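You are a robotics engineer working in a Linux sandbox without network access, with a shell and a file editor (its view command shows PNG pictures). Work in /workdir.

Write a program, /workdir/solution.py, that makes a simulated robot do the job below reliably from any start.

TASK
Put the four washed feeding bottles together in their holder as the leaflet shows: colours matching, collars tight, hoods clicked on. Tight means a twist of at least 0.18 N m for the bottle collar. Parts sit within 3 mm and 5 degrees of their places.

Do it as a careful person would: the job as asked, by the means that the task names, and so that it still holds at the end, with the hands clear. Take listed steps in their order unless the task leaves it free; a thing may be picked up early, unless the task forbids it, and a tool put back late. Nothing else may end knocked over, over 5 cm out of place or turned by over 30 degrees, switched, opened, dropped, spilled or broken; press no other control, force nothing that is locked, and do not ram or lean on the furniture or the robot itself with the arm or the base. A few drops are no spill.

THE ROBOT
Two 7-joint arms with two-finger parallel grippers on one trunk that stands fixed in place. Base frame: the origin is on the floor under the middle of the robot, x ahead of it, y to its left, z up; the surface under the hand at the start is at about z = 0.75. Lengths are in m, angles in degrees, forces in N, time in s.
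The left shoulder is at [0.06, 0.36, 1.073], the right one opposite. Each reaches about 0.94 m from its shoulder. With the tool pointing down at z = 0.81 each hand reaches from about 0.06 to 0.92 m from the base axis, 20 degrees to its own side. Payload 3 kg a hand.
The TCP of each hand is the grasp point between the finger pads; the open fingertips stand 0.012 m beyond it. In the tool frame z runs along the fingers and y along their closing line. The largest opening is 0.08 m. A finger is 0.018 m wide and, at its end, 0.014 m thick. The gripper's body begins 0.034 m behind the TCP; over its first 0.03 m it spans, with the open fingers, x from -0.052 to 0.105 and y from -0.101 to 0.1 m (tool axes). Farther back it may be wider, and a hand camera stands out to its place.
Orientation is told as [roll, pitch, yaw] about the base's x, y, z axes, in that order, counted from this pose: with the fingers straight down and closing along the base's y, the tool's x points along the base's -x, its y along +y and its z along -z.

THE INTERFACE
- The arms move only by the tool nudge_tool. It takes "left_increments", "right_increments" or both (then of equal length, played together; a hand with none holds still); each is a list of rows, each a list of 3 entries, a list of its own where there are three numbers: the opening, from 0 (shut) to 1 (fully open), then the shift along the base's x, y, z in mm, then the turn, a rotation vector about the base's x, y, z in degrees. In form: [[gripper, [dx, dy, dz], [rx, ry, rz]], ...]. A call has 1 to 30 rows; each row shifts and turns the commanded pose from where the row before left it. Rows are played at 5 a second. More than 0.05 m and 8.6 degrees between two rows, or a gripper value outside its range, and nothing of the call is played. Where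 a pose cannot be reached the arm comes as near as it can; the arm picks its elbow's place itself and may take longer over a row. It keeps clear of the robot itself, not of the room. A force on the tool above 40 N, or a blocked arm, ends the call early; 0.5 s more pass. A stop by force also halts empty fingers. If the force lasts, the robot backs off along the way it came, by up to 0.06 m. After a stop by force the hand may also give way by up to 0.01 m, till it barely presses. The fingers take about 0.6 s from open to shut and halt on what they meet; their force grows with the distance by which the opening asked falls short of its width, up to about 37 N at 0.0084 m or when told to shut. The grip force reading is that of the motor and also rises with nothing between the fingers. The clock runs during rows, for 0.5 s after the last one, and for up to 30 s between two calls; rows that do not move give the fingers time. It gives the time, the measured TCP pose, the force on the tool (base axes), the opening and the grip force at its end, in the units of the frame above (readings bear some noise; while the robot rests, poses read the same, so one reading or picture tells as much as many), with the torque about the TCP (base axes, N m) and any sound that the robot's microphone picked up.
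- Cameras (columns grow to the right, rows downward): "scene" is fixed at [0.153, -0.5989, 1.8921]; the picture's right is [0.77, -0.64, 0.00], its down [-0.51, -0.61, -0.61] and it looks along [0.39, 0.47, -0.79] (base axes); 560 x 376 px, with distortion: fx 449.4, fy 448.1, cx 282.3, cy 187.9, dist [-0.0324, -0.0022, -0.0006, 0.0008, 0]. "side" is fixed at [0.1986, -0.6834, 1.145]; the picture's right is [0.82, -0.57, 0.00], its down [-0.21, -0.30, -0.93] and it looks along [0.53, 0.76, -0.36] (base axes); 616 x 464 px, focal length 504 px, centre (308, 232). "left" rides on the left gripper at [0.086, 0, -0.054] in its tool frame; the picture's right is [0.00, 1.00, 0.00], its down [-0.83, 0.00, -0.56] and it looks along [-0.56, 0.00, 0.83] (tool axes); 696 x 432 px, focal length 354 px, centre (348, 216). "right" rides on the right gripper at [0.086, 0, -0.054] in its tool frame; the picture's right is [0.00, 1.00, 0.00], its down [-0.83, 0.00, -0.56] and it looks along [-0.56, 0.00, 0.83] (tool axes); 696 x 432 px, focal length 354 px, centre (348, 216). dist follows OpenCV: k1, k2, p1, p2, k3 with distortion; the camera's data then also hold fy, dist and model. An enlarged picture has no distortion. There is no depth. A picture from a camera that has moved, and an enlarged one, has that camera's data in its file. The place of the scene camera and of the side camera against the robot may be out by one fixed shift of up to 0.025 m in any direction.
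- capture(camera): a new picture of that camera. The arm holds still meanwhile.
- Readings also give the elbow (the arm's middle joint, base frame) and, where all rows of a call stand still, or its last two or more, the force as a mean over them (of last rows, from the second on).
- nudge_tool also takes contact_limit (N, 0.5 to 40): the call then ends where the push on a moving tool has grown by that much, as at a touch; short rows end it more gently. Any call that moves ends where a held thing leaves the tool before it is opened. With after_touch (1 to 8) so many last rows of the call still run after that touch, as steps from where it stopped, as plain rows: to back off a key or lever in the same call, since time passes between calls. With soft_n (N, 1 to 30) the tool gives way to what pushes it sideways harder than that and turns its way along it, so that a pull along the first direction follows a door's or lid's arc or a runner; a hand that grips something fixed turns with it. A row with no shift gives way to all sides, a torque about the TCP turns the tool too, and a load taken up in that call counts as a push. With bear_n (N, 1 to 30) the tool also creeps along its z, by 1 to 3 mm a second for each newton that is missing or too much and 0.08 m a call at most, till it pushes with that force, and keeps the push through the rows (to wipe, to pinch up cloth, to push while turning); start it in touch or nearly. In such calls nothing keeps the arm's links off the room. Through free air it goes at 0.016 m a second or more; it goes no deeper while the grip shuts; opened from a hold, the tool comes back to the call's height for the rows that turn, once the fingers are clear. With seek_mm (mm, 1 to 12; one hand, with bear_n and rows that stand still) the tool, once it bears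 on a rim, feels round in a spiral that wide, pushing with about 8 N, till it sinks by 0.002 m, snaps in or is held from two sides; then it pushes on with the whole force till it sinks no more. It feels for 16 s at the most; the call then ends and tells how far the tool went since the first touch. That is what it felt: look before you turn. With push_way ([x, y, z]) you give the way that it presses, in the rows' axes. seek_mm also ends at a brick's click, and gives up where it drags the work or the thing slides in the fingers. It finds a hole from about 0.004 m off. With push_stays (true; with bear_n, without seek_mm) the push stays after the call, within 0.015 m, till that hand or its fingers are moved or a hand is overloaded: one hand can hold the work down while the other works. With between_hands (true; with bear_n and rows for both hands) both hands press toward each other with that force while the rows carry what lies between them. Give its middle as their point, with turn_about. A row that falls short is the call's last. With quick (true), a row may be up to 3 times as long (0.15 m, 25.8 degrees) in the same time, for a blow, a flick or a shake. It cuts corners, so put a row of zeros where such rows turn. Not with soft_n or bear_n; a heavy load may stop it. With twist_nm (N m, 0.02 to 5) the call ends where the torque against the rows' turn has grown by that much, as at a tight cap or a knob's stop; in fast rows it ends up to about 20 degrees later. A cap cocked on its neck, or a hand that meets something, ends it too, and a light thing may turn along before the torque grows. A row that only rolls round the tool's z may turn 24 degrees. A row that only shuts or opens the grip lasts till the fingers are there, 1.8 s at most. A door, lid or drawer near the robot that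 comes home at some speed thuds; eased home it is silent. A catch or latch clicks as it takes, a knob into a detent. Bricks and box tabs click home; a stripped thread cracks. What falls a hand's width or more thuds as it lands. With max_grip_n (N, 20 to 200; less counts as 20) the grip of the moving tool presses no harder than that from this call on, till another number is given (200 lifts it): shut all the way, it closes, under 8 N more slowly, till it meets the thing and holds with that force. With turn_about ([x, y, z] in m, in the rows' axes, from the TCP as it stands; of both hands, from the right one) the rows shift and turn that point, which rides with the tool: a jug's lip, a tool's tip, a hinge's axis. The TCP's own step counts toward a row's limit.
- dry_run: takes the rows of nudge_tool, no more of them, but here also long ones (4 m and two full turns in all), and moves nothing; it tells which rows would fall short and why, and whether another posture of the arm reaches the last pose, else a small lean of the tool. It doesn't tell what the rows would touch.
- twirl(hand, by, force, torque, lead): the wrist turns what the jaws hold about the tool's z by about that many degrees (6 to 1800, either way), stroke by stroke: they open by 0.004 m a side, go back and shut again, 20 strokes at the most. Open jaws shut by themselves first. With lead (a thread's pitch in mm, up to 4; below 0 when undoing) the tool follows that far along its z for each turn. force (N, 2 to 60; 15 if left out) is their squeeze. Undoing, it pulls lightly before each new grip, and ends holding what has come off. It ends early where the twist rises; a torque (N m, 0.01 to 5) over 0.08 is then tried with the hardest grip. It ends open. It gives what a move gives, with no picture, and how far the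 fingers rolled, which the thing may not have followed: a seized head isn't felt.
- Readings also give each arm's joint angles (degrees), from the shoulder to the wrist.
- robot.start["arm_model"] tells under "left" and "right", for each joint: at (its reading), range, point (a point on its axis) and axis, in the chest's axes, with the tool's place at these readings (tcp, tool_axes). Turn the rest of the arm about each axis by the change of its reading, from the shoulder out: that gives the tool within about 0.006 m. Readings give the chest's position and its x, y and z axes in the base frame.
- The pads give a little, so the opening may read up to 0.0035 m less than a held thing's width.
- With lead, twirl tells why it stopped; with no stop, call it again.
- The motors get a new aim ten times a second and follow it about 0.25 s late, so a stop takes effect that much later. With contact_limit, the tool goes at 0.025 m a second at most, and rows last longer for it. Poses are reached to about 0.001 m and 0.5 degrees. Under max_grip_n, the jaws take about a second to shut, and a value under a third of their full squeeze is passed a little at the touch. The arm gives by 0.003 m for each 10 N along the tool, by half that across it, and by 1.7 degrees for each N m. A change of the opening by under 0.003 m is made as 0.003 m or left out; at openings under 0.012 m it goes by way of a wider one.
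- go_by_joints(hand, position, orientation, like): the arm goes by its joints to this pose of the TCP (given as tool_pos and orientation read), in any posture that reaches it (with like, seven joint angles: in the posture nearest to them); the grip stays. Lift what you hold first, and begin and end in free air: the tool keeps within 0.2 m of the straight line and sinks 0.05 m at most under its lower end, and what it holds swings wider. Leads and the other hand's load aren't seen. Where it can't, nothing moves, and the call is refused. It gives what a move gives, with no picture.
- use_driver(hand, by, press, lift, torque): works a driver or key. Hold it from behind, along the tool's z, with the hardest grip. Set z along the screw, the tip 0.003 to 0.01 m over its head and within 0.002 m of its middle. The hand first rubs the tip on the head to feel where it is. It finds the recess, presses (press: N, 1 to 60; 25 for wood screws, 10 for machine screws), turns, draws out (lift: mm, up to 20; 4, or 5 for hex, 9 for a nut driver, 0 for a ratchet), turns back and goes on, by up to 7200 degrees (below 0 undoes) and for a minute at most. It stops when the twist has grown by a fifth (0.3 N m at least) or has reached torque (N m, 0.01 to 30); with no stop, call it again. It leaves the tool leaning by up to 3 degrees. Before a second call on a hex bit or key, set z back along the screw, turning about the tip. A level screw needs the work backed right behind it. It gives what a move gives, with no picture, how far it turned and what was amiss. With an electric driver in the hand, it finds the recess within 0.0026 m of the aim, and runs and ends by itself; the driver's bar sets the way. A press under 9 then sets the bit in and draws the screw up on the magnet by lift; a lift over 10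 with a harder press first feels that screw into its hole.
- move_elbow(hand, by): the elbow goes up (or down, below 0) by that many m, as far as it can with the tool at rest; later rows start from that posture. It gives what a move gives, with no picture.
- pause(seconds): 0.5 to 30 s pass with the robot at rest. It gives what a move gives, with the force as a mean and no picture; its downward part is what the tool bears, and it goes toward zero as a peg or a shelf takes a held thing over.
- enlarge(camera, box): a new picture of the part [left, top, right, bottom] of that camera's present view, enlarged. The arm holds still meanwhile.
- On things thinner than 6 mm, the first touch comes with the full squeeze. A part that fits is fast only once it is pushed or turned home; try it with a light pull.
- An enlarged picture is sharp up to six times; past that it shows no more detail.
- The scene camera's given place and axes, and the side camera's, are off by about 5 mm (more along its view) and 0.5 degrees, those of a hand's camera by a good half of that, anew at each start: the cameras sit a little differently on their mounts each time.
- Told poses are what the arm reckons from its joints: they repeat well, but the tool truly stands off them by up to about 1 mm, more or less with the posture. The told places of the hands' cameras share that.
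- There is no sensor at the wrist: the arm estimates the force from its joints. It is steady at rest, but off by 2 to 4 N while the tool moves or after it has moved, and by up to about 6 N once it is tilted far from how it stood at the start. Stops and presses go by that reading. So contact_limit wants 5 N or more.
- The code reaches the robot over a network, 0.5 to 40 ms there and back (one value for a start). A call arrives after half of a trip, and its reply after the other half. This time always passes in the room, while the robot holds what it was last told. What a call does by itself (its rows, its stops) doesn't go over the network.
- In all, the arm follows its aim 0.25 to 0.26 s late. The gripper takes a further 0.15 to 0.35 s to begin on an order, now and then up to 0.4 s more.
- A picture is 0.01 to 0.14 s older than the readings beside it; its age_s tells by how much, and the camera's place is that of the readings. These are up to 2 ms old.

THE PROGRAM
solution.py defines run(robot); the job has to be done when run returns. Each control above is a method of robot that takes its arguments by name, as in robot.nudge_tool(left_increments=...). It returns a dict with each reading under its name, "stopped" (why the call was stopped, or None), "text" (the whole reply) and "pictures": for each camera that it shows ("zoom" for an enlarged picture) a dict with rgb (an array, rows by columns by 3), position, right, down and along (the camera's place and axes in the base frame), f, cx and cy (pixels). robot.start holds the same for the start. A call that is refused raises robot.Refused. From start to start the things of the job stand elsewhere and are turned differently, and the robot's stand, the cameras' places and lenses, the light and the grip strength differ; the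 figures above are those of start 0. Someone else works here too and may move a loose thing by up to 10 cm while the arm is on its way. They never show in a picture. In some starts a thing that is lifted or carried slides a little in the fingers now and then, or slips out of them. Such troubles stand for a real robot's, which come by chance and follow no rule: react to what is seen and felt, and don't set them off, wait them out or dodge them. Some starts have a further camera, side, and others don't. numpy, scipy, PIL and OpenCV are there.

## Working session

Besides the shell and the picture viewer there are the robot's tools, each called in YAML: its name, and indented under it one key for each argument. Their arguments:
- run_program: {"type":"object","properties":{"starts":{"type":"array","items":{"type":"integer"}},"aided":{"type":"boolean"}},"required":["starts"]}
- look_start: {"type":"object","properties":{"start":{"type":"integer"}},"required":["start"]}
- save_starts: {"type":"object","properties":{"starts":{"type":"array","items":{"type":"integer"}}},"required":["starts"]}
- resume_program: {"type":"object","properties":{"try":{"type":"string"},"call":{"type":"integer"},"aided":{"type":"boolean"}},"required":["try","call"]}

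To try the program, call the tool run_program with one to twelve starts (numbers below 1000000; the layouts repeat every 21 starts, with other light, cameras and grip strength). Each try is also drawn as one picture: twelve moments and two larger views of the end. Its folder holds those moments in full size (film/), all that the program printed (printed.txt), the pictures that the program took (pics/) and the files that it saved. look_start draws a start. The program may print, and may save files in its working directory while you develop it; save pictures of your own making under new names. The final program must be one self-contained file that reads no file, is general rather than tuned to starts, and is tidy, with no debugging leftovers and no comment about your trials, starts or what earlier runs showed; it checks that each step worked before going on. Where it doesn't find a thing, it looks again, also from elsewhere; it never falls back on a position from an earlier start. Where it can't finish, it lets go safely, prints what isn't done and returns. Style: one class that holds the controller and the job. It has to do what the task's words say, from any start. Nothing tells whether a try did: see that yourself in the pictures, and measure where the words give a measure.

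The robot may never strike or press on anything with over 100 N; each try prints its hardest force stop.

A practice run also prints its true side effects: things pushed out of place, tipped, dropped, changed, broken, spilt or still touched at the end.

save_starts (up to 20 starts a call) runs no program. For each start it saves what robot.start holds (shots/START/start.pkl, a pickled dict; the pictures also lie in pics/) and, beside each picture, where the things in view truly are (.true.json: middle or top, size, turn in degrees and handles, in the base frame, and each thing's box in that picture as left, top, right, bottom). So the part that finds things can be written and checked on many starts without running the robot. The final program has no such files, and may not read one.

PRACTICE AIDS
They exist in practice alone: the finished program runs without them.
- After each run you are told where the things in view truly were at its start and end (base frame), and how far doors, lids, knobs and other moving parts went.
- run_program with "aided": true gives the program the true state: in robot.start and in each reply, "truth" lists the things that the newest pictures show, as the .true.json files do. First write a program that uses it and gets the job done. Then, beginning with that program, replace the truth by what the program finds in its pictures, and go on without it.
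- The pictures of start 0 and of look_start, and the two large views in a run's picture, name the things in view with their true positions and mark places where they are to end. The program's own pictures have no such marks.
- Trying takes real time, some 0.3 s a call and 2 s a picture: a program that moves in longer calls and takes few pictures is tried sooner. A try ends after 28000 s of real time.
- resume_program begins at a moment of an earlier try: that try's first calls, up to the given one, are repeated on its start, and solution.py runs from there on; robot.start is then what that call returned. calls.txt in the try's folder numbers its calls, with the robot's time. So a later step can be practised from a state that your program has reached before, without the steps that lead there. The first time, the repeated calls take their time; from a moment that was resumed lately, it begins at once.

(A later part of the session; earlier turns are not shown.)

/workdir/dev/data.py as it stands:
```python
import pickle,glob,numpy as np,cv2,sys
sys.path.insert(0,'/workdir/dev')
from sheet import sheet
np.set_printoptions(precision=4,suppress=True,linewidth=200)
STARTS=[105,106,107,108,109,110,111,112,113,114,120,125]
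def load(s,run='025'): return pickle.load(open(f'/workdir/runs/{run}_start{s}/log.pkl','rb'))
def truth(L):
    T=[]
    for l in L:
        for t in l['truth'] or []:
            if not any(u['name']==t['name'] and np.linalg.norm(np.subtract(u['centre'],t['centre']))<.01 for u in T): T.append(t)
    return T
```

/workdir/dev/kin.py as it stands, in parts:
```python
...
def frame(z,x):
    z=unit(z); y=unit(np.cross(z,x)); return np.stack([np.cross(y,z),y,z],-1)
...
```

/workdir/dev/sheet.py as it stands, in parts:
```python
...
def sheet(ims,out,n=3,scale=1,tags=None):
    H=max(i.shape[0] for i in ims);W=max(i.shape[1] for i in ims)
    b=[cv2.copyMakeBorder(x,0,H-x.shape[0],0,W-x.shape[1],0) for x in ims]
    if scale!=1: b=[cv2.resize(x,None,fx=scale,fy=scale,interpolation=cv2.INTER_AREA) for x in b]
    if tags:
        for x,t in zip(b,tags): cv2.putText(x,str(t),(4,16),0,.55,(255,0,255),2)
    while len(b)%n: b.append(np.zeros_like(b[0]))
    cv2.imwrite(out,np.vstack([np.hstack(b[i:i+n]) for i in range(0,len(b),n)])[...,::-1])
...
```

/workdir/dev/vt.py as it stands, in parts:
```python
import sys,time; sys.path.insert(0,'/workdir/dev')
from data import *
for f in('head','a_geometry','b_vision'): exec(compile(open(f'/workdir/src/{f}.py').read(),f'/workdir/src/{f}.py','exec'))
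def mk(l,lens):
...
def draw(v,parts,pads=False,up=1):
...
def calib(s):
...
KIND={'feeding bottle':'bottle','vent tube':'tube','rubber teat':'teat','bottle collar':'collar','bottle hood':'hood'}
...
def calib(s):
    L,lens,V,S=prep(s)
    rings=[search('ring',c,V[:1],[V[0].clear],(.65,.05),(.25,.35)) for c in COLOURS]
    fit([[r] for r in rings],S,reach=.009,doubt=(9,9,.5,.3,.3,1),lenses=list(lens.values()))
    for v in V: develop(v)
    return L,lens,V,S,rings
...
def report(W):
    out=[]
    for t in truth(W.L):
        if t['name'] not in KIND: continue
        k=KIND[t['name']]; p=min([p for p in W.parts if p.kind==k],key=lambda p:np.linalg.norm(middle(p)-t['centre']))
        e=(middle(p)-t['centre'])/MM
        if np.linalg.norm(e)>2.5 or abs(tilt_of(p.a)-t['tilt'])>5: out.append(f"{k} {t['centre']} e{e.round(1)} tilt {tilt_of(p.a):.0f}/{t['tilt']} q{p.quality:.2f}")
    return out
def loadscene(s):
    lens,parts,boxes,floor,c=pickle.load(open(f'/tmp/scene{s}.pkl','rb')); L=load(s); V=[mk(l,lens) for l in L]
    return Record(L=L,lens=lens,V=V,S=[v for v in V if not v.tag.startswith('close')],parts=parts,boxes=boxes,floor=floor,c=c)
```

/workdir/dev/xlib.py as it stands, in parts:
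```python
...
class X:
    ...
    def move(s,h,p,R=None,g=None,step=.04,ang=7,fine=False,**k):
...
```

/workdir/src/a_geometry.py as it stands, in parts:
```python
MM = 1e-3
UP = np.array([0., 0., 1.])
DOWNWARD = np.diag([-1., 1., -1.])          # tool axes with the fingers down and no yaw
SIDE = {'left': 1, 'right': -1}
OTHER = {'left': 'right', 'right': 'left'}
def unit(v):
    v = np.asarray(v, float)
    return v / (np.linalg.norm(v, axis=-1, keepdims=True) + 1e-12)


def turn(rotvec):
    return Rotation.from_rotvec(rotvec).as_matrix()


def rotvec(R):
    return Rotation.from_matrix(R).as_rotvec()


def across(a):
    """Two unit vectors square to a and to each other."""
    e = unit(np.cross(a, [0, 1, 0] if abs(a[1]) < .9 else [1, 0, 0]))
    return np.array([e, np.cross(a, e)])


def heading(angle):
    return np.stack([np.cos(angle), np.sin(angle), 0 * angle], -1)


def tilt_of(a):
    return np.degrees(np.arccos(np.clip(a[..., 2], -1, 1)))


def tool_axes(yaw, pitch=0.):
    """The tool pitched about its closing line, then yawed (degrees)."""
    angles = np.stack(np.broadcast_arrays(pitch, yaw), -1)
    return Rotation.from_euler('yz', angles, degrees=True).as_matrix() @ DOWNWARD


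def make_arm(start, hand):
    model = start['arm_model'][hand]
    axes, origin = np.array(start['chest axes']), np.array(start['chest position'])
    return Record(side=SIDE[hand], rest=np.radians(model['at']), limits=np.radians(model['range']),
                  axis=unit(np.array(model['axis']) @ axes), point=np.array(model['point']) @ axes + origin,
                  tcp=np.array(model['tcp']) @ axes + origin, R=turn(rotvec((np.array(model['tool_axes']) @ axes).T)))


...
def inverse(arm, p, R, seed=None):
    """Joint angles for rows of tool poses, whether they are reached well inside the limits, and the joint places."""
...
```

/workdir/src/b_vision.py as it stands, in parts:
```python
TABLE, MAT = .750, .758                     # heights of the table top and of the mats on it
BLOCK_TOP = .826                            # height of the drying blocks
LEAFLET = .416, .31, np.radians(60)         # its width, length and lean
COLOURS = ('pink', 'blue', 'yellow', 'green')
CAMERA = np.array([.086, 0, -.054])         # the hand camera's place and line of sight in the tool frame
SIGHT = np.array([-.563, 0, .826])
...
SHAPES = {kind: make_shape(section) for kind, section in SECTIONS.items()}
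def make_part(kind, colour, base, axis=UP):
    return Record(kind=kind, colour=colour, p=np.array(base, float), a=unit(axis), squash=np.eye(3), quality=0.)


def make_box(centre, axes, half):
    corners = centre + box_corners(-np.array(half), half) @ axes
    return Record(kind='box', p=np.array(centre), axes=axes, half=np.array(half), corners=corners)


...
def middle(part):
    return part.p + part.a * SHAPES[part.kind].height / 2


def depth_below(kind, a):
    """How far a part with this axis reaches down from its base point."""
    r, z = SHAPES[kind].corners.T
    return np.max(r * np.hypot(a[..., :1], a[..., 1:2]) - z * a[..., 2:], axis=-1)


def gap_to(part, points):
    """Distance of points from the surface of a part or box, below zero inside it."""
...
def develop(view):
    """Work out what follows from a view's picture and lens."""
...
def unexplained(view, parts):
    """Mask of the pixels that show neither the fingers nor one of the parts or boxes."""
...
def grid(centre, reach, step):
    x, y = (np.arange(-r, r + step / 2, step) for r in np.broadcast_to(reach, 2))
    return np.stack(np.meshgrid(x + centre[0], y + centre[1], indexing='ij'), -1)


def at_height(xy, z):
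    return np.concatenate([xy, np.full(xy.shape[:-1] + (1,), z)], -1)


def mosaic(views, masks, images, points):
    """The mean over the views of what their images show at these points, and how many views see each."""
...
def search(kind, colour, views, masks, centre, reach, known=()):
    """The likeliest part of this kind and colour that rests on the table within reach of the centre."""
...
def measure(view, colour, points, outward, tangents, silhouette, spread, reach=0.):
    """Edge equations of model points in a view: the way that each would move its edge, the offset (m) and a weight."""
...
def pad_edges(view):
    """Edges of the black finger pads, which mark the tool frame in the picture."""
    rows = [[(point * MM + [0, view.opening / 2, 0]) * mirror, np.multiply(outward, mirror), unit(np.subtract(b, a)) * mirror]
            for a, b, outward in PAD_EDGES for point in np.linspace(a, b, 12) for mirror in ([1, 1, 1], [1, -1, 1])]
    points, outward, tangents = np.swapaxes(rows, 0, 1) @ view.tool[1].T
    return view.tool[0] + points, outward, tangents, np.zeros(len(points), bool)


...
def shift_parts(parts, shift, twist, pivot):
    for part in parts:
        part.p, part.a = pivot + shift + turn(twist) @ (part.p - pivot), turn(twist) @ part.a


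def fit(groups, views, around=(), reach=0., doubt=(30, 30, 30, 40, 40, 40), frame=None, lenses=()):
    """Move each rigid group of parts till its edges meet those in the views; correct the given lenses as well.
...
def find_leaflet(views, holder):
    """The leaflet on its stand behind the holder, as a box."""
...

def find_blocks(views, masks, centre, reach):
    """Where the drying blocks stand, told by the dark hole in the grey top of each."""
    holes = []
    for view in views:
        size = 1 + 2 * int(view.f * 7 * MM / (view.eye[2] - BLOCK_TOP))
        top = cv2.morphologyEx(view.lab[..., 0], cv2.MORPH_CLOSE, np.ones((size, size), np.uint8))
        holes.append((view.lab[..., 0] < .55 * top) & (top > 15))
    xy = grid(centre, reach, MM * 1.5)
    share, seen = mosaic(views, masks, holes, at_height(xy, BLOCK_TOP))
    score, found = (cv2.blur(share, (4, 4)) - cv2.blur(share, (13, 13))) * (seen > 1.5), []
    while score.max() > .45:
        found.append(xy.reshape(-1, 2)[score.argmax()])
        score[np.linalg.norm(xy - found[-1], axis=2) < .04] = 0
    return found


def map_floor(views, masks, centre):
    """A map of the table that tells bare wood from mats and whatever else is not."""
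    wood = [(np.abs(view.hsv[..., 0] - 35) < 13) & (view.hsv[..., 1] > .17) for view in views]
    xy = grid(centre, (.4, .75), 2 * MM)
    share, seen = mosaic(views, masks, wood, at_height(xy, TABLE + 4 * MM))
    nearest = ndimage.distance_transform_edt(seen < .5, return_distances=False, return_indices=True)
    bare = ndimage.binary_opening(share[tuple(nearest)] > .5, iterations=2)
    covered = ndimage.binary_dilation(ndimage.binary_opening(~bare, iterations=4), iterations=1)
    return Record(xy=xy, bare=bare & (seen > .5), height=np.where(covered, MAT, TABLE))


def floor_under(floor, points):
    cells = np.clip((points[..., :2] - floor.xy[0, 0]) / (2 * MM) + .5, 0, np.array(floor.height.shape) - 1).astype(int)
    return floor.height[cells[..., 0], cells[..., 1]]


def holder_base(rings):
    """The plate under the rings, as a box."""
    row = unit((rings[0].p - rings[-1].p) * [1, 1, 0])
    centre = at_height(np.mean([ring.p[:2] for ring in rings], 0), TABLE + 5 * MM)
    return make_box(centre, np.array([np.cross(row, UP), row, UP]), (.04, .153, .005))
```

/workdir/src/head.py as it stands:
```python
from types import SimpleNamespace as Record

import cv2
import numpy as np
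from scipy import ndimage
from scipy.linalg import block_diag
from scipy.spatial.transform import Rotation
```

View /tmp/m.png

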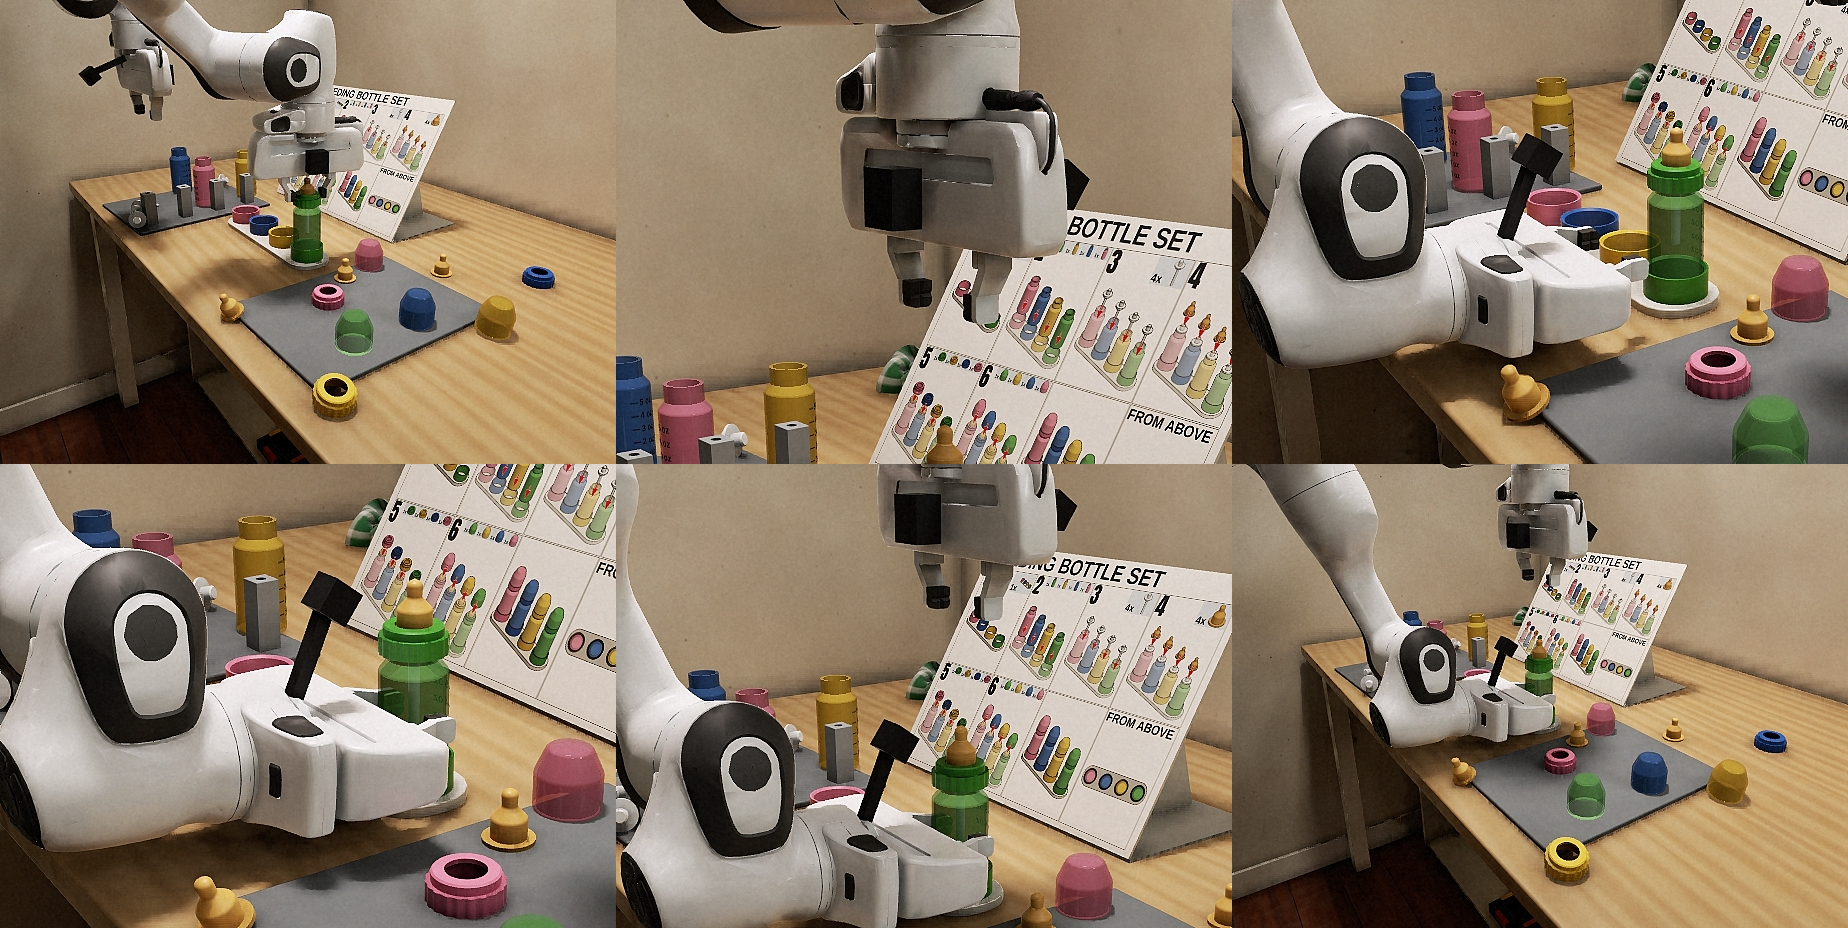

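```bash
cd /workdir; python3 - <<'E'
s=open('src/b_vision.py').read()
old=s[s.index("def find_blocks"):s.index("def map_floor")]
new='''def find_holes(views, masks, centre, reach):
    """Places that may be drying blocks, told by the dark hole in the grey top of each."""
    holes = []
    for view in views:
        size = 1 + 2 * int(view.f * 7 * MM / (view.eye[2] - BLOCK_TOP))
        top = cv2.morphologyEx(view.lab[..., 0], cv2.MORPH_CLOSE, np.ones((size, size), np.uint8))
        holes.append((view.lab[..., 0] < .55 * top) & (top > 15))
    xy = grid(centre, reach, MM * 1.5)
    share, seen = mosaic(views, masks, holes, at_height(xy, BLOCK_TOP))
    score, found = (cv2.blur(share, (4, 4)) - cv2.blur(share, (13, 13))) * (seen > 1.5), []
    while score.max() > .3:
        found.append(xy.reshape(-1, 2)[score.argmax()])
        score[np.linalg.norm(xy - found[-1], axis=2) < .02] = 0
    return found


def row_of_blocks(places):
    """The drying blocks as boxes: the row of four that meets most of these places, or all such rows."""
    rows, places = [], at_height(np.reshape(places, (-1, 2)), (MAT + BLOCK_TOP) / 2)
    for first, second in permutations(places, 2):
        way, steps = unit(second - first), np.linalg.norm(second - first) / BLOCK_PITCH
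        if steps > .5 and abs(steps - round(steps)) < .06:
            for lead in range(4 - round(steps)):
                row = first + np.outer(np.arange(4) - lead, way) * BLOCK_PITCH
                rows.append((np.sum(np.linalg.norm(row[:, None] - places, axis=2).min(1) < 6 * MM), row, way))
    blocks, most = [], max([row[0] for row in rows], default=0)
    for count, row, way in rows:
        for place in row:
            if count == most and all(gap_to(block, place) > 0 for block in blocks):
                blocks.append(make_box(place, np.array([way, np.cross(UP, way), UP]), (.012, .012, BLOCK_TOP - place[2])))
    return blocks


'''
s=s.replace(old,new)
s=s.replace("BLOCK_TOP = .826                            # height of the drying blocks","BLOCK_TOP, BLOCK_PITCH = .826, .085         # height and spacing of the drying blocks")
open('src/b_vision.py','w').write(s)
h=open('src/head.py').read()
open('src/head.py','w').write("from itertools import permutations\n"+h)
g=open('src/a_geometry.py').read()
g=g.replace('''def across(a):''','''def least_turn(a, b):
    """The smallest rotation that takes the direction a to b."""
    return turn(unit(np.cross(a, b) + 1e-9 * across(a)[0]) * np.arccos(np.clip(a @ b, -1, 1)))


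def angle_between(R, Q):
    return np.degrees(np.linalg.norm(rotvec(R @ Q.swapaxes(-1, -2)), axis=-1))


def across(a):''')
open('src/a_geometry.py','w').write(g)
E
cat > src/c_planning.py <<'E'
STEPS = ('bottle', 'tube', 'teat', 'collar', 'hood')
SEATS = {'bottle': 0, 'tube': .046, 'teat': .115, 'collar': .101, 'hood': .1145}     # heights above the ring's foot
THREAD = .0055                              # how far a collar goes down its thread
HOVER = .07                                 # height over a grip from which the hand looks at it
COLLAR_GRIP = .1215                         # TCP height above the ring's foot at which the palm clears the teat
SIDE_POSTURE = np.radians([8, 40, 1, 109, -139, 66, -16])       # of an arm that holds a bottle from the side


def make_grip(low, first, last, width, ask):
    """A way to take a part, in mm: how low on its axis the pads may go, the stretch that they bear on, the width
    there and the opening to ask for."""
    return Record(low=low * MM, stretch=np.arange(first, last) * MM, width=width * MM, ask=ask * MM,
                  clear=(width + 12) * MM)


GRIPS = {'ring': [make_grip(5, 0, 24, 58.6, 0)], 'bottle': [make_grip(74, 10, 87, 50, 0)],
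         'tube': [make_grip(71, 69, 81, 15, 0), make_grip(28, 0, 60, 8, 0)], 'teat': [make_grip(4.6, 3, 17, 25, 23)],
         'collar': [make_grip(2.5, 0, 13, 49.2, 0)], 'hood': [make_grip(8, 0, 27, 48.6, 46.5)]}


def holds_of(kind):
    """The ways in which a part may sit between the pads: its base point and axis in the tool frame."""
    holds = []
    for grip in GRIPS[kind]:
        for slant in np.radians(np.arange(-135, 136, 15)):
            a = np.array([np.sin(slant), 0, -np.cos(slant)])
            holds.append(Record(kind=kind, grip=grip, a=a, p=-a * (grip.low + MM * (12 * abs(a[2]) + 9 * abs(a[0])))))
    return holds


HOLDS = {kind: holds_of(kind) for kind in GRIPS}


def hand_balls(opening, hold=None):
    """The hand and what it holds as balls in the tool frame: rows of x, y, z and radius. The pads come first."""
    half = opening / MM / 2
    balls = [(x, s * (half + y), z, 0) for z in (12, 3, -6) for x in (-9, 0, 9) for y in (0, 14) for s in (1, -1)]
    balls += [(x, s * (half + y), z, 0) for y, z in ((4, -15), (18, -15), (4, -25), (22, -25), (26, -33))
              for x in (-10, 0, 10) for s in (1, -1)]
    for y in np.linspace(-94, 94, 14):
        side = np.interp(abs(y), [60, 94], [22, 16])
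        balls += [(x, y, -42, 8) for x in np.linspace(-side, side, 4)]
        balls += [(x, y, z, 8) for x in (-side, side) + (0,) * (abs(y) > 90) for z in (-58, -75, -92)]
    balls += [(-40, y, z, 12) for y in (-6, 6) for z in (-53, -68, -82)]
    balls += [(91, y, -60, 17) for y in (-6, 6)] + [(74, 0, -69, 8), (58, 0, -77, 8), (42, 0, -86, 8)]
    balls += [(x, y, -125, 28) for x in (-10, 10) for y in (-62, 62)] + [(0, 0, z, 45) for z in (-140, -170, -200, -230)]
    balls = np.array(balls) * MM
    if hold:
        shape = SHAPES[hold.kind]
        heights = np.linspace(0, shape.height, 2 + int(shape.height / shape.radius))
        balls = np.vstack([balls, np.c_[hold.p + np.outer(heights, hold.a), np.full(len(heights), shape.radius)]])
    return balls


def placed(balls, p, R):
    """The centres of the balls for rows of tool poses."""
    return p[:, None] + balls[:, :3] @ R.swapaxes(1, 2)


def clearance(centres, radii, things, lifts=(0,)):
    """For rows of balls, raised by each of the lifts: their least distance from the things, up to 3 cm."""
    gap = np.full(len(centres), .03)
    for thing in things:
        near = np.nonzero(gap_to(thing, centres) - radii < .03)
        for lift in lifts:
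            np.minimum.at(gap, near[0], gap_to(thing, centres[near] + lift * UP) - radii[near[1]])
    return gap


def headroom(centres, radii, floor):
    """For rows of balls: their least height over the table and the mats."""
    return np.min(centres[..., 2] - radii - floor_under(floor, centres), 1)


def tool_poses(hold, goal, R, floor):
    """Tool poses all round the goal that put the hold onto it, the first nearest to R, with the fingertips kept
    off the table; and how far each was raised for that."""
    R = turn(np.outer(np.radians(np.arange(0, 360, 15)), goal.a)) @ least_turn(R @ hold.a, goal.a) @ R
    p = goal.p - R @ hold.p
    tips = np.vstack([hand_balls(opening)[:12] for opening in (hold.grip.clear, hold.grip.width)])
    raised = np.maximum(2 * MM - headroom(placed(tips, p, R), 0, floor), 0)
    return p + np.outer(raised, UP), R, raised


def pad_contact(grip, part, p, R):
    """For rows of tool poses: along what length the pads would bear on the part."""
    line = (part.p + np.outer(grip.stretch, part.a) - p[:, None]) @ R
    return MM * np.sum((np.abs(line[..., 0]) < 8.5 * MM) & (np.abs(line[..., 2] - 3 * MM) < 8.5 * MM), 1)


def strain(arm, p, R, things, seed=None):
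    """For rows of tool poses: a cost that grows near the arm's limits, infinite where the arm can't come down
    to the pose or its wrist meets something."""
    q, reached, places = inverse(arm, np.vstack([p, p + .12 * UP]), np.vstack([R, R]), seed)
    wrist, elbow = places[:len(p), 5], places[:len(p), 3]
    centres = np.stack([places[:len(p), 6], wrist, .7 * wrist + .3 * elbow], 1)
    free = (clearance(centres, np.array([.055, .06, .06]), things) > 5 * MM) & (centres[..., 2].min(1) > TABLE + .06)
    room = np.degrees(np.minimum(q - arm.limits[:, 0] - np.radians([0, 0, 0, 28, 0, 0, 0]), arm.limits[:, 1] - q)).min(1)
    return np.where(free & reached.reshape(2, -1).all(0), 8 / room.reshape(2, -1).min(0), np.inf)


def rate(arm, p, R, opening, things, own, floor, seed=None):
    """For rows of tool poses that the hand comes straight down to: their cost, infinite where it can't be done.
    The own things are those that it works on, and may come closer to."""
    balls, cost, lifts = hand_balls(opening), np.full(len(p), np.inf), (0, .01, .022, .036, .052, .07)
    centres, radii = placed(balls, p, R), balls[:, 3]
    gap = np.minimum(clearance(centres, radii, things, lifts), clearance(centres, radii, own, lifts) + 6 * MM)
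    gap = np.minimum(gap, 4 * headroom(centres, radii, floor))
    free = gap > 2.5 * MM
    if free.any():
        cost[free] = 10 * MM / gap[free] + strain(arm, p[free], R[free], things + own, seed)
    return cost


def approaches(arm, holds, goal, things, own, floor, R=DOWNWARD):
    """For each hold: the tool poses all round the goal, and their costs."""
    p, R, raised = (np.array(column) for column in zip(*[tool_poses(hold, goal, R, floor) for hold in holds]))
    tilt, cost = tilt_of(-R[..., 2]), np.full(raised.shape, np.inf)
    fair = (tilt < 78) & (np.linalg.norm(p - arm.point[1], axis=2) < 1)
    for grip in GRIPS[goal.kind]:
        rows = fair & np.array([hold.grip is grip for hold in holds])[:, None]
        rows[rows] = pad_contact(grip, goal, p[rows], R[rows]) > 4.5 * MM
        if rows.any():
            cost[rows] = rate(arm, p[rows], R[rows], grip.clear, things, own, floor)
    return p, R, cost + (tilt / 40) ** 2 + raised / (3 * MM)


def side_poses(stack, angles):
    """Poses of the hand that holds a bottle from the side, coming along these headings (degrees)."""
    R = tool_axes(angles + 180, 87)
    return at_height(stack[1 if len(stack) > 1 else 0].p[:2] - 4 * MM * R[:, :2, 2], stack[0].p[2] + .052), R


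def stance(arms, stacks, colour, things, floor):
    """How one hand best holds a bottle from the side while the other turns its collar: the cost, that hand and
    its heading."""
    row = stacks[COLOURS[0]][0].p - stacks[COLOURS[-1]][0].p
    angles = np.degrees(np.arctan2(-row[0], row[1])) + np.array([0., -3, 3, -6, 6])
    top = np.tile(stacks[colour][0].p + COLLAR_GRIP * UP, (2 * len(angles), 1))
    own, best = sum(stacks.values(), []), (np.inf, None, None)
    for hand in SIDE:
        cost = strain(arms[OTHER[hand]], top, tool_axes(np.r_[angles + 192, angles + 168]), []).reshape(2, -1).max(0)
        if cost.min() < np.inf:
            cost += rate(arms[hand], *side_poses(stacks[colour], angles), .066, things, own, floor, SIDE_POSTURE)
        if cost.min() < best[0]:
            best = cost.min(), hand, angles[cost.argmin()]
    return best


def plate_outline(rings):
    """Points round the edge of the holder's plate."""
    plate, angle = holder_base(rings), np.linspace(0, 2 * np.pi, 24, endpoint=False)
    circle = .04 * np.c_[np.cos(angle), np.sin(angle), 0 * angle]
    return plate.p + np.vstack([circle + [0, y, 0] for y in np.linspace(-.113, .113, 9)]) @ plate.axes


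def stack_up(ring, kinds):
    """A ring with these parts in their places."""
    return [ring] + [make_part(kind, TINTS.get(kind, ring.colour), ring.p + SEATS[kind] * UP) for kind in kinds]


def holder_shift(arms, rings, loose, fixtures, floor):
    """The least slide and turn of the holder after which both hands can work on every bottle, or None."""
    centre, moves = np.mean([ring.p for ring in rings], 0), []
    for shift in at_height(grid((0, 0), .04, .01).reshape(-1, 2), 0):
        moves += [(shift, twist * UP) for twist in np.radians(np.arange(-20, 21, 4)) if np.linalg.norm(shift) < .042]
    moves.sort(key=lambda move: np.hypot(np.linalg.norm(move[0]), .12 * move[1][2]))
    rim, order, best = plate_outline(rings), list(COLOURS), (np.inf, None)
    room = min(8 * MM, clearance(rim[None], np.zeros(len(rim)), loose + fixtures)[0] - MM)
    for shift, twist in moves:
        path = np.array([centre + s * shift + (rim - centre) @ turn(s * twist).T for s in (.5, 1)])
        if (clearance(path, np.zeros(len(rim)), loose + fixtures).min() < room
                or np.sum(floor_under(floor, path[1]) > TABLE) > np.sum(floor_under(floor, rim) > TABLE)):
            continue
        stacks = {ring.colour: stack_up(make_part('ring', ring.colour, ring.p), ('bottle', 'teat')) for ring in rings}
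        shift_parts(sum(stacks.values(), []), shift, twist, centre)
        worst = 0
        for colour in order:
            worst = max(worst, stance(arms, stacks, colour, fixtures, floor)[0])
            if worst >= best[0]:
                order.sort(key=lambda other: other != colour)
                break
        else:
            best = worst, (shift, twist)
            if worst < 3:
                break
    return best[1]


def free_spots(floor, things, near, radius):
    """Places of bare table with room for a thing of this radius, the nearest to a point first."""
    room = ndimage.distance_transform_edt(floor.bare)[::10, ::10] * 2 * MM
    points = at_height(floor.xy[::10, ::10][room > radius + .015], TABLE)
    points = points[clearance(points[:, None] + .02 * UP, np.array([radius]), things) > .025]
    spots = []
    for point in points[np.argsort(np.linalg.norm(points - near, axis=1))]:
        if len(spots) < 14 and all(np.linalg.norm(point - spot) > .05 for spot in spots):
            spots.append(point)
    return spots


def resting(part, spot, tilt, angle):
    """The part as it would rest on the table with its middle over the spot, its top tilted toward a heading."""
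    a = heading(np.float64(angle)) * np.sin(np.radians(tilt)) + UP * np.cos(np.radians(tilt))
    base = spot - a * [1, 1, 0] * SHAPES[part.kind].height / 2 + UP * depth_below(part.kind, a)
    return make_part(part.kind, part.colour, base, a)
E
sed -i "s/^CAMERA = /TINTS = {'tube': 'white', 'teat': 'amber'}  # the parts that fit any bottle\nCAMERA = /" src/b_vision.py
sed -i "s/('head','a_geometry','b_vision')/('head','a_geometry','b_vision','c_planning')/" dev/vt.py
cat > /tmp/t3.py <<'E'
import sys; sys.path.insert(0,'/workdir/dev')
from vt import *
import glob
for s in map(int,sys.argv[1:]):
    st=pickle.load(open(f'/workdir/shots/{s%21}/start.pkl','rb')); arms={h:make_arm(st,h) for h in SIDE}
    W=scene2(s); 
    pickle.dump((W.lens,W.parts,W.boxes,W.floor,W.c),open(f'/tmp/scene{s}.pkl','wb'))
    print(s,len(W.boxes)-2,[(p.kind,p.colour,round(p.score,2),round(p.quality,2)) for p in W.parts if p.score<.65 or p.quality<.35],report(W),flush=True)
E
cat >> dev/vt.py <<'E'
def scene2(s):
    L,lens,V,S,rings=calib(s); c=np.mean([r.p for r in rings],0)
    leaf=find_leaflet(S,c); known=list(rings); boxes=[leaf,holder_base(rings)]; blocks=[]
    def find(kind,colour):
        k=known+boxes+blocks
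        p=search(kind,colour,S,[unexplained(v,k) for v in S],c+[.02,0,0],(.3,.55),k)
        if p: fit([[p]],S,k,reach=.004); known.append(p)
        return p
    for kind in('bottle','collar','hood'):
        for col in COLOURS: find(kind,col)
    for i in range(4): find('teat','amber')
    H=find_holes(S,[unexplained(v,known+boxes) for v in S],c,(.3,.5)); blocks=row_of_blocks(H)
    for i in range(4): find('tube','white')
    blocks=row_of_blocks(H+[p.p[:2] for p in known if p.kind=='tube' and p.a[2]>.95]); boxes+=blocks
    fit([[p] for p in known if p.quality>.3],S,boxes,doubt=(3,3,1,3,3,3),lenses=list(lens.values())); [develop(v) for v in V]
    floor=map_floor(S,[unexplained(v,known+boxes) for v in S],c)
    return Record(L=L,lens=lens,V=V,S=S,parts=known,boxes=boxes,floor=floor,c=c)
E
export OMP_NUM_THREADS=1 OPENBLAS_NUM_THREADS=1; time (python3 /tmp/t3.py 105 106 107 108 109 110 > /tmp/o1 2>&1 & python3 /tmp/t3.py 111 112 113 114 120 125 > /tmp/o2 2>&1; wait); cat /tmp/o1 /tmp/o2 | sed 's/np.float64//g' | cut -c1-700
```

```text
105 21 [] ['bottle [0.649, 0.405, 0.814] e[ 1.9 -0.9 -3.1] tilt 0/0 q0.60', 'tube [0.478, 0.367, 0.77] e[ 1.3 -0.  -2.8] tilt 76/78 q0.50', 'teat [0.533, -0.115, 0.777] e[ 0.4 -1.7  1. ] tilt 6/0 q0.55', 'bottle [0.641, 0.533, 0.814] e[ 2.5 -0.6 -4.7] tilt 0/0 q0.68', 'tube [0.469, 0.466, 0.77] e[ 1.8 -0.4 -2.6] tilt 80/78 q0.57', 'tube [0.515, 0.43, 0.77] e[ 1.1 -1.  -2.7] tilt 77/78 q0.66', 'bottle [0.567, 0.516, 0.814] e[ 2.2 -0.2 -4.7] tilt 1/0 q0.73', 'tube [0.73, 0.535, 0.77] e[ 1.3 -2.  -2. ] tilt 78/78 q0.65', 'collar [0.943, -0.267, 0.76] e[ 0.  -0.6 -0.5] tilt 5/0 q0.59']
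106 44 [('bottle', 'blue', (0.55), (0.4)), ('hood', 'green', (0.54), (0.58))] ['tube [0.527, 0.425, 0.77] e[-2.3  1.1  1. ] tilt 79/78 q0.67', 'bottle [0.415, 0.285, 0.814] e[-4.   0.  -1.2] tilt 172/0 q0.40', 'bottle [0.447, 0.438, 0.814] e[-2.   1.5  1.3] tilt 1/0 q0.75']
107 25 [('collar', 'pink', (0.88), (0.31)), ('collar', 'blue', (0.74), (0.19)), ('collar', 'yellow', (0.74), (0.21)), ('collar', 'green', (0.82), (0.27)), ('hood', 'pink', (0.66), (0.27)), ('hood', 'blue', (0.55), (0.24)), ('hood', 'yellow', (0.54), (0.19)), ('hood', 'green', (0.62), (0.28)), ('teat', 'amber', (0.83), (0.24)), ('teat', 'amber', (0.8), (0.28)), ('teat', 'amber', (0.81), (0.28)), ('teat', 'amber', (0.73), (0.26)), ('tube', 'white', (0.56), (0.68))] ['teat [0.514, -0.123, 0.774] e[ 3.3 -0.6 -7. ] tilt 20/21 q0.28', 'teat [0.645, -0.088, 0.777] e[ 0.5  1.9 -0.3] tilt 8/0 q0.28', 'teat [0.615, -0.319, 0.769] e[ 1.6  2.  -3.4] tilt 3/0 q0.26', 'teat [0.763, -0.066, 0.777] e[-0.3  
108 6 [('tube', 'white', (0.64), (0.2))] ['tube [0.399, 0.464, 0.765] e[141.3  -6.4   6.2] tilt 78/69 q0.86', 'tube [0.792, 0.355, 0.791] e[-0.8  2.3  1. ] tilt 0/0 q0.67']
109 5 [('bottle', 'pink', (0.57), (0.2)), ('bottle', 'blue', (0.63), (0.47)), ('hood', 'pink', (0.56), (0.69)), ('teat', 'amber', (0.58), (0.29))] ['bottle [0.4, 0.441, 0.814] e[  -9.8 -142.7  -28. ] tilt 53/0 q0.47', 'bottle [0.386, 0.297, 0.814] e[  4.2   1.3 -28. ] tilt 53/0 q0.47', 'teat [0.384, -0.424, 0.769] e[200.7   6.6  -0.6] tilt 1/0 q0.68', 'hood [0.655, -0.348, 0.781] e[ 19.2 -74.6  -7.7] tilt 1/0 q0.73']
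110 9 [('bottle', 'blue', (0.63), (0.62)), ('hood', 'green', (0.25), (0.11)), ('tube', 'white', (0.64), (0.15))] ['tube [0.405, 0.437, 0.77] e[173.4 -46.    0.6] tilt 79/78 q0.75', 'bottle [0.401, 0.362, 0.814] e[  2.8   0.2 -10.2] tilt 39/0 q0.62']
111 6 [('bottle', 'blue', (0.48), (0.19)), ('collar', 'yellow', (0.83), (0.26))] ['teat [0.415, -0.238, 0.777] e[-2.3  0.3 -1.9] tilt 2/0 q0.66', 'bottle [0.421, 0.321, 0.814] e[23.2 28.6 -2.9] tilt 46/0 q0.19']
112 6 [('collar', 'blue', (0.91), (0.28)), ('collar', 'yellow', (0.93), (0.3)), ('collar', 'green', (0.9), (0.35)), ('hood', 'blue', (0.58), (0.4)), ('teat', 'amber', (0.83), (0.28)), ('tube', 'white', (0.73), (0.11))] ['tube [0.468, 0.286, 0.791] e[-48.4  -0.9 -23.7] tilt 55/0 q0.11', 'teat [0.477, -0.191, 0.777] e[ 0.3 -0.6 -2.7] tilt 6/0 q0.45', 'collar [0.778, -0.267, 0.768] e[-0.4  0.1 -0.5] tilt 13/0 q0.28']
113 6 [('hood', 'green', (0.27), (0.16))] []
114 5 [('tube', 'white', (0.83), (0.27))] ['bottle [0.655, 0.292, 0.814] e[-1.2 -0.7 -2.4] tilt 1/0 q0.56', 'tube [0.749, 0.22, 0.77] e[-2.6 -0.1 -0.2] tilt 78/78 q0.57', 'bottle [0.57, 0.283, 0.814] e[-1.3 -2.6 -0.8] tilt 0/0 q0.50', 'bottle [0.8, 0.34, 0.814] e[-1.7  0.6 -3.1] tilt 1/0 q0.44', 'tube [0.549, 0.345, 0.77] e[ 1.3 -4.5  5.1] tilt 85/78 q0.27', 'tube [0.906, 0.189, 0.762] e[-3.5 -0.3  0.9] tilt 80/78 q0.43', 'collar [0.645, -0.315, 0.768] e[0.1 0.2 0.9] tilt 5/0 q0.56', 'collar [0.835, -0.308, 0.768] e[0.  0.2 1.2] tilt 6/0 q0.53']
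120 6 [] ['bottle [0.869, 0.54, 0.775] e[-2.   1.5  1.3] tilt 90/90 q0.71']
125 5 [('collar', 'yellow', (0.76), (0.21)), ('hood', 'yellow', (0.53), (0.27)), ('teat', 'amber', (0.83), (0.26)), ('teat', 'amber', (0.62), (0.46)), ('tube', 'white', (0.46), (0.16))] ['tube [0.634, 0.364, 0.77] e[-70.5  62.2  -4.1] tilt 85/78 q0.76', 'teat [0.564, -0.089, 0.774] e[6.3 1.1 1. ] tilt 4/21 q0.26', 'teat [0.824, -0.086, 0.777] e[ 2.1 -0.1 -1.5] tilt 13/0 q0.46', 'hood [0.947, -0.225, 0.773] e[-0.9  1.8 -1.8] tilt 1/0 q0.47', 'collar [0.849, -0.23, 0.768] e[-0.5  2.5 -0.6] tilt 0/0 q0.47']
real	4m7.041s
user	7m50.365s
sys	0m2.607s
```

```bash
cd /workdir; cat > /tmp/t4.py <<'E'
import sys; sys.path.insert(0,'/workdir/dev')
from vt import *
import copy
ims=[]
for s in map(int,sys.argv[1:]):
    W=loadscene(s); mine=copy.deepcopy(W.lens); T=truth(W.L); fixed=[]
    for t in T:
        if t['name'] not in KIND or t['tilt']: continue
        k=KIND[t['name']]; p=min([p for p in W.parts if p.kind==k],key=lambda p:np.linalg.norm(middle(p)-t['centre']))
        if np.linalg.norm(middle(p)-t['centre'])<.009 and p.a[2]>.95:
            p.a=UP.copy(); p.p=np.r_[t['centre'][:2],t['foot_top_z'][0]]; fixed.append(p)
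    for l in W.lens.values(): l.shift=l.shift*0; l.twist=l.twist*0
    for v in W.V: aim(v)
    pe=pad_edges
    globals()['pad_edges']=lambda v:None
    for r in (.005,0): fit([[p] for p in fixed],W.V,[p for p in W.parts if p not in fixed] if 0 else [],reach=r,doubt=(.15,.15,.05,.1,.1,.1),lenses=list(W.lens.values()))
    globals()['pad_edges']=pe
    for h in SIDE:
        v=[v for v in W.S if v.cam==h][2]; E=pad_edges(v); w,o,wt=measure(v,None,*E,1*MM)
        o=(o/MM).reshape(4,12,2); wt=wt.reshape(4,12,2)
        print(s,h[0],'ref',(W.lens[h].shift/MM).round(1),np.degrees(W.lens[h].twist).round(2),'mine',(mine[h].shift/MM).round(1),np.degrees(mine[h].twist).round(2),'pads',np.median(o,1).round(1).ravel(),wt.mean((1,2)).round(1),'q',np.mean([p.quality for p in fixed if (p.p[1]>W.c[1])==(h=='left')]).round(2),flush=True)
        ims.append(draw(v,[],True,4)[1200:1700,560:1100])
sheet(ims,f'/tmp/m{sys.argv[1]}.png',4,.8)
E
export OMP_NUM_THREADS=1 OPENBLAS_NUM_THREADS=1; time (python3 /tmp/t4.py 105 106 107 108 109 110 > /tmp/o1 2>&1 & python3 /tmp/t4.py 111 112 113 114 120 125 > /tmp/o2 2>&1; wait); cat /tmp/o1 /tmp/o2 | sed 's/np.float64//g' | cut -c1-300
```

```text
105 l ref [-2.1  0.9 -6.4] [ 0.31  0.13 -0.16] mine [ 2.1  0.6 -4.7] [ 0.14 -0.49  0.06] pads [-0.6 -1.  -2.  -0.1  0.   0.3 -1.6  0.3] [0.4 0.5 0.9 0.4] q 0.39
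105 r ref [-2.2  0.8 -2.1] [-0.02 -0.04  0.32] mine [-2.   0.6 -2.1] [-0.06 -0.07  0.34] pads [ 0.  -0.1  0.3 -0.2 -0.2 -0.1  0.3 -0.3] [1.  0.9 0.9 0.9] q 0.58
106 l ref [ 0.4 -0.   2.1] [-0.11 -0.09 -0.23] mine [-0.4  0.7  2. ] [ 0.1   0.08 -0.42] pads [-0.   0.1  0.6 -0.4 -0.   0.1  0.7 -0.3] [1.  0.6 1.  0.6] q 0.35
106 r ref [-2.5 -1.3  3.7] [-0.1   0.09 -0.23] mine [-2.4 -1.3  3.9] [-0.01  0.16 -0.05] pads [-0.1 -0.5 -0.3  0.   0.3  0.6  0.2  0.6] [0.8 0.9 0.7 0.7] q 0.47
107 l ref [-2.4 -0.3 -1.5] [ 0.03 -0.05  0.17] mine [-1.7 -1.3 -2.1] [-0.17 -0.15  0.22] pads [-0.6 -0.6 -1.5 -0.3  0.3  0.3 -1.   0.1] [0.6 0.5 0.8 0.6] q 0.53
107 r ref [-1.8  0.9 -8.1] [ 0.31  0.66 -0.1 ] mine [ 2.1  2.3 -2.7] [ 0.31 -0.22  0.05] pads [ 0.  -0.1  0.9  0.  -0.2 -1.3 -0.1 -0.6] [1.  0.6 0.2 0.3] q 0.29
108 l ref [2.6 2.1 1.4] [ 0.43 -0.63 -0.13] mine [0.3 1.7 0.2] [ 0.49 -0.17 -0.28] pads [ 0.   0.1  1.  -1.7 -0.3 -0.   1.  -1.7] [1.  0.1 0.9 0.1] q 0.33
108 r ref [ 1.4 -2.4  0. ] [-0.13 -0.03 -0.1 ] mine [ 1.1 -2.6  0.1] [-0.23 -0.01 -0.11] pads [ 0.2  0.2 -0.2  0.1 -0.1 -0.2 -0.2  0.1] [0.9 1.  0.9 0.9] q 0.54
109 l ref [-1.7  1.5 -1.7] [0.42 0.19 0.05] mine [-1.7  0.9 -1.7] [0.27 0.34 0.23] pads [-0.5 -0.5 -0.1 -0.5  0.3  0.4  0.3 -0.2] [0.7 0.8 0.8 0.9] q 0.5
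109 r ref [0.3 0.6 2.3] [ 0.05 -0.24  0.1 ] mine [0.2 0.3 2.2] [-0.03 -0.24  0.12] pads [ 0.3  0.2 -0.  -0.  -0.3 -0.3 -0.2 -0.2] [0.9 1.  0.9 0.9] q 0.61
110 l ref [-0.1  1.5  1.4] [ 0.22  0.23 -0.01] mine [-0.5 -0.5  0.8] [-0.13  0.29 -0.04] pads [-1.2 -1.1 -0.8 -1.2  0.9  1.   0.3 -0.2] [0.2 0.2 0.3 0.9] q 0.68
110 r ref [-0.2  1.   0.1] [ 0.17  0.22 -0.03] mine [-0.8  0.7 -0.3] [ 0.09  0.21 -0.15] pads [ 0.4  0.4  0.3 -0.5 -0.7 -0.7 -0.2 -0.9] [0.8 0.8 0.5 0.6] q 0.42
111 l ref [-1.2  2.5  0.7] [-0.29  0.09 -0.16] mine [1.4 2.6 0.8] [-0.23 -0.44 -0.03] pads [ 0.1  0.1 -1.3  1.4 -0.1 -0.4 -1.3  1.2] [0.9 0.1 0.9 0.1] q 0.4
111 r ref [-2.   0.2  2.9] [ 0.1  -0.13  0.22] mine [-2.2  0.3  2.8] [ 0.11 -0.1   0.24] pads [ 0.1 -0.   0.1 -0.3 -0.3 -0.2  0.1 -0.2] [1.  0.9 0.9 0.9] q 0.45
112 l ref [-0.8  2.1 -1.2] [ 0.11  0.15 -0.13] mine [-1.8 -0.8 -3.2] [-0.34  0.42  0.08] pads [-1.4 -0.  -0.9  1.6  0.6  1.2  0.1 -1. ] [0.2 0.2 0.4 0.6] q 0.38
112 r ref [ 2.  -0.3 -7.6] [-0.2  -0.02  0.34] mine [-1.3  0.6 -3.7] [-0.15  0.47  0.34] pads [ 0.2 -0.1 -0.1  0.  -0.4 -0.3 -0.4 -0. ] [1.  1.  0.8 0.8] q 0.45
113 l ref [-0.9  2.4 -1.3] [ 0.1  -0.28  0.16] mine [-0.5  2.  -1.7] [-0.02 -0.3   0.2 ] pads [ 0.   0.  -0.6  0.2 -0.2 -0.2 -0.7  0. ] [1.  0.7 0.9 0.7] q 0.64
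113 r ref [ 1.3 -0.2 -2.8] [-0.04  0.1   0.18] mine [ 1.3 -0.1 -2.9] [-0.05  0.1   0.21] pads [-0.   0.  -0.  -0.2 -0.1 -0.2 -0.  -0.2] [1.  1.  0.9 1. ] q 0.56
114 l ref [ 3.3 -1.2 -6.6] [-0.26  0.32 -0.09] mine [-1.2 -0.2 -3.8] [-0.15  0.83 -0.49] pads [ 1.2  1.5 -0.1  0.8 -1.4 -0.7 -1.3 -0.8] [0.1 0.7 0.3 0.2] q 0.41
114 r ref [ 0.   1.8 -2.7] [-0.07 -0.48  0.07] mine [ 0.3  1.7 -2.7] [-0.14 -0.52  0.04] pads [-0.1 -0.1 -0.5  0.3 -0.1 -0.2 -0.4  0.3] [1.  0.8 1.  0.8] q 0.55
120 l ref [1.6 2.8 2.8] [ 0.13 -0.19 -0.  ] mine [-0.3  2.9  2.7] [ 0.22  0.16 -0.05] pads [ 0.  -0.   1.4 -1.4 -0.2  0.   1.4 -1.3] [0.9 0.1 0.9 0.1] q 0.52
120 r ref [-0.6  1.4  0.1] [ 0.1  -0.2   0.01] mine [-0.7  1.4  0.3] [ 0.07 -0.18 -0.01] pads [ 0.  -0.  -0.3  0.1 -0.  -0.  -0.3  0.2] [1.  0.9 1.  0.9] q 0.58
125 l ref [ 0.  -1.  -3.9] [ 0.41 -0.18 -0.2 ] mine [-1.7 -0.6 -3.7] [ 0.55  0.11 -0.33] pads [-0.2 -0.1  1.2 -1.3 -0.   0.2  1.3 -1.1] [0.9 0.2 1.  0.1] q 0.5
125 r ref [ 3.3  0.9 -4.7] [ 0.13  0.22 -0.  ] mine [-0.1  2.3 -0.9] [ 0.23  0.64 -0.17] pads [-0.   0.  -0.1  0.   0.2 -0.  -0.1  0.1] [1.  1.  0.9 1. ] q 0.67
real	0m38.386s
user	1m10.568s
sys	0m0.857s
```

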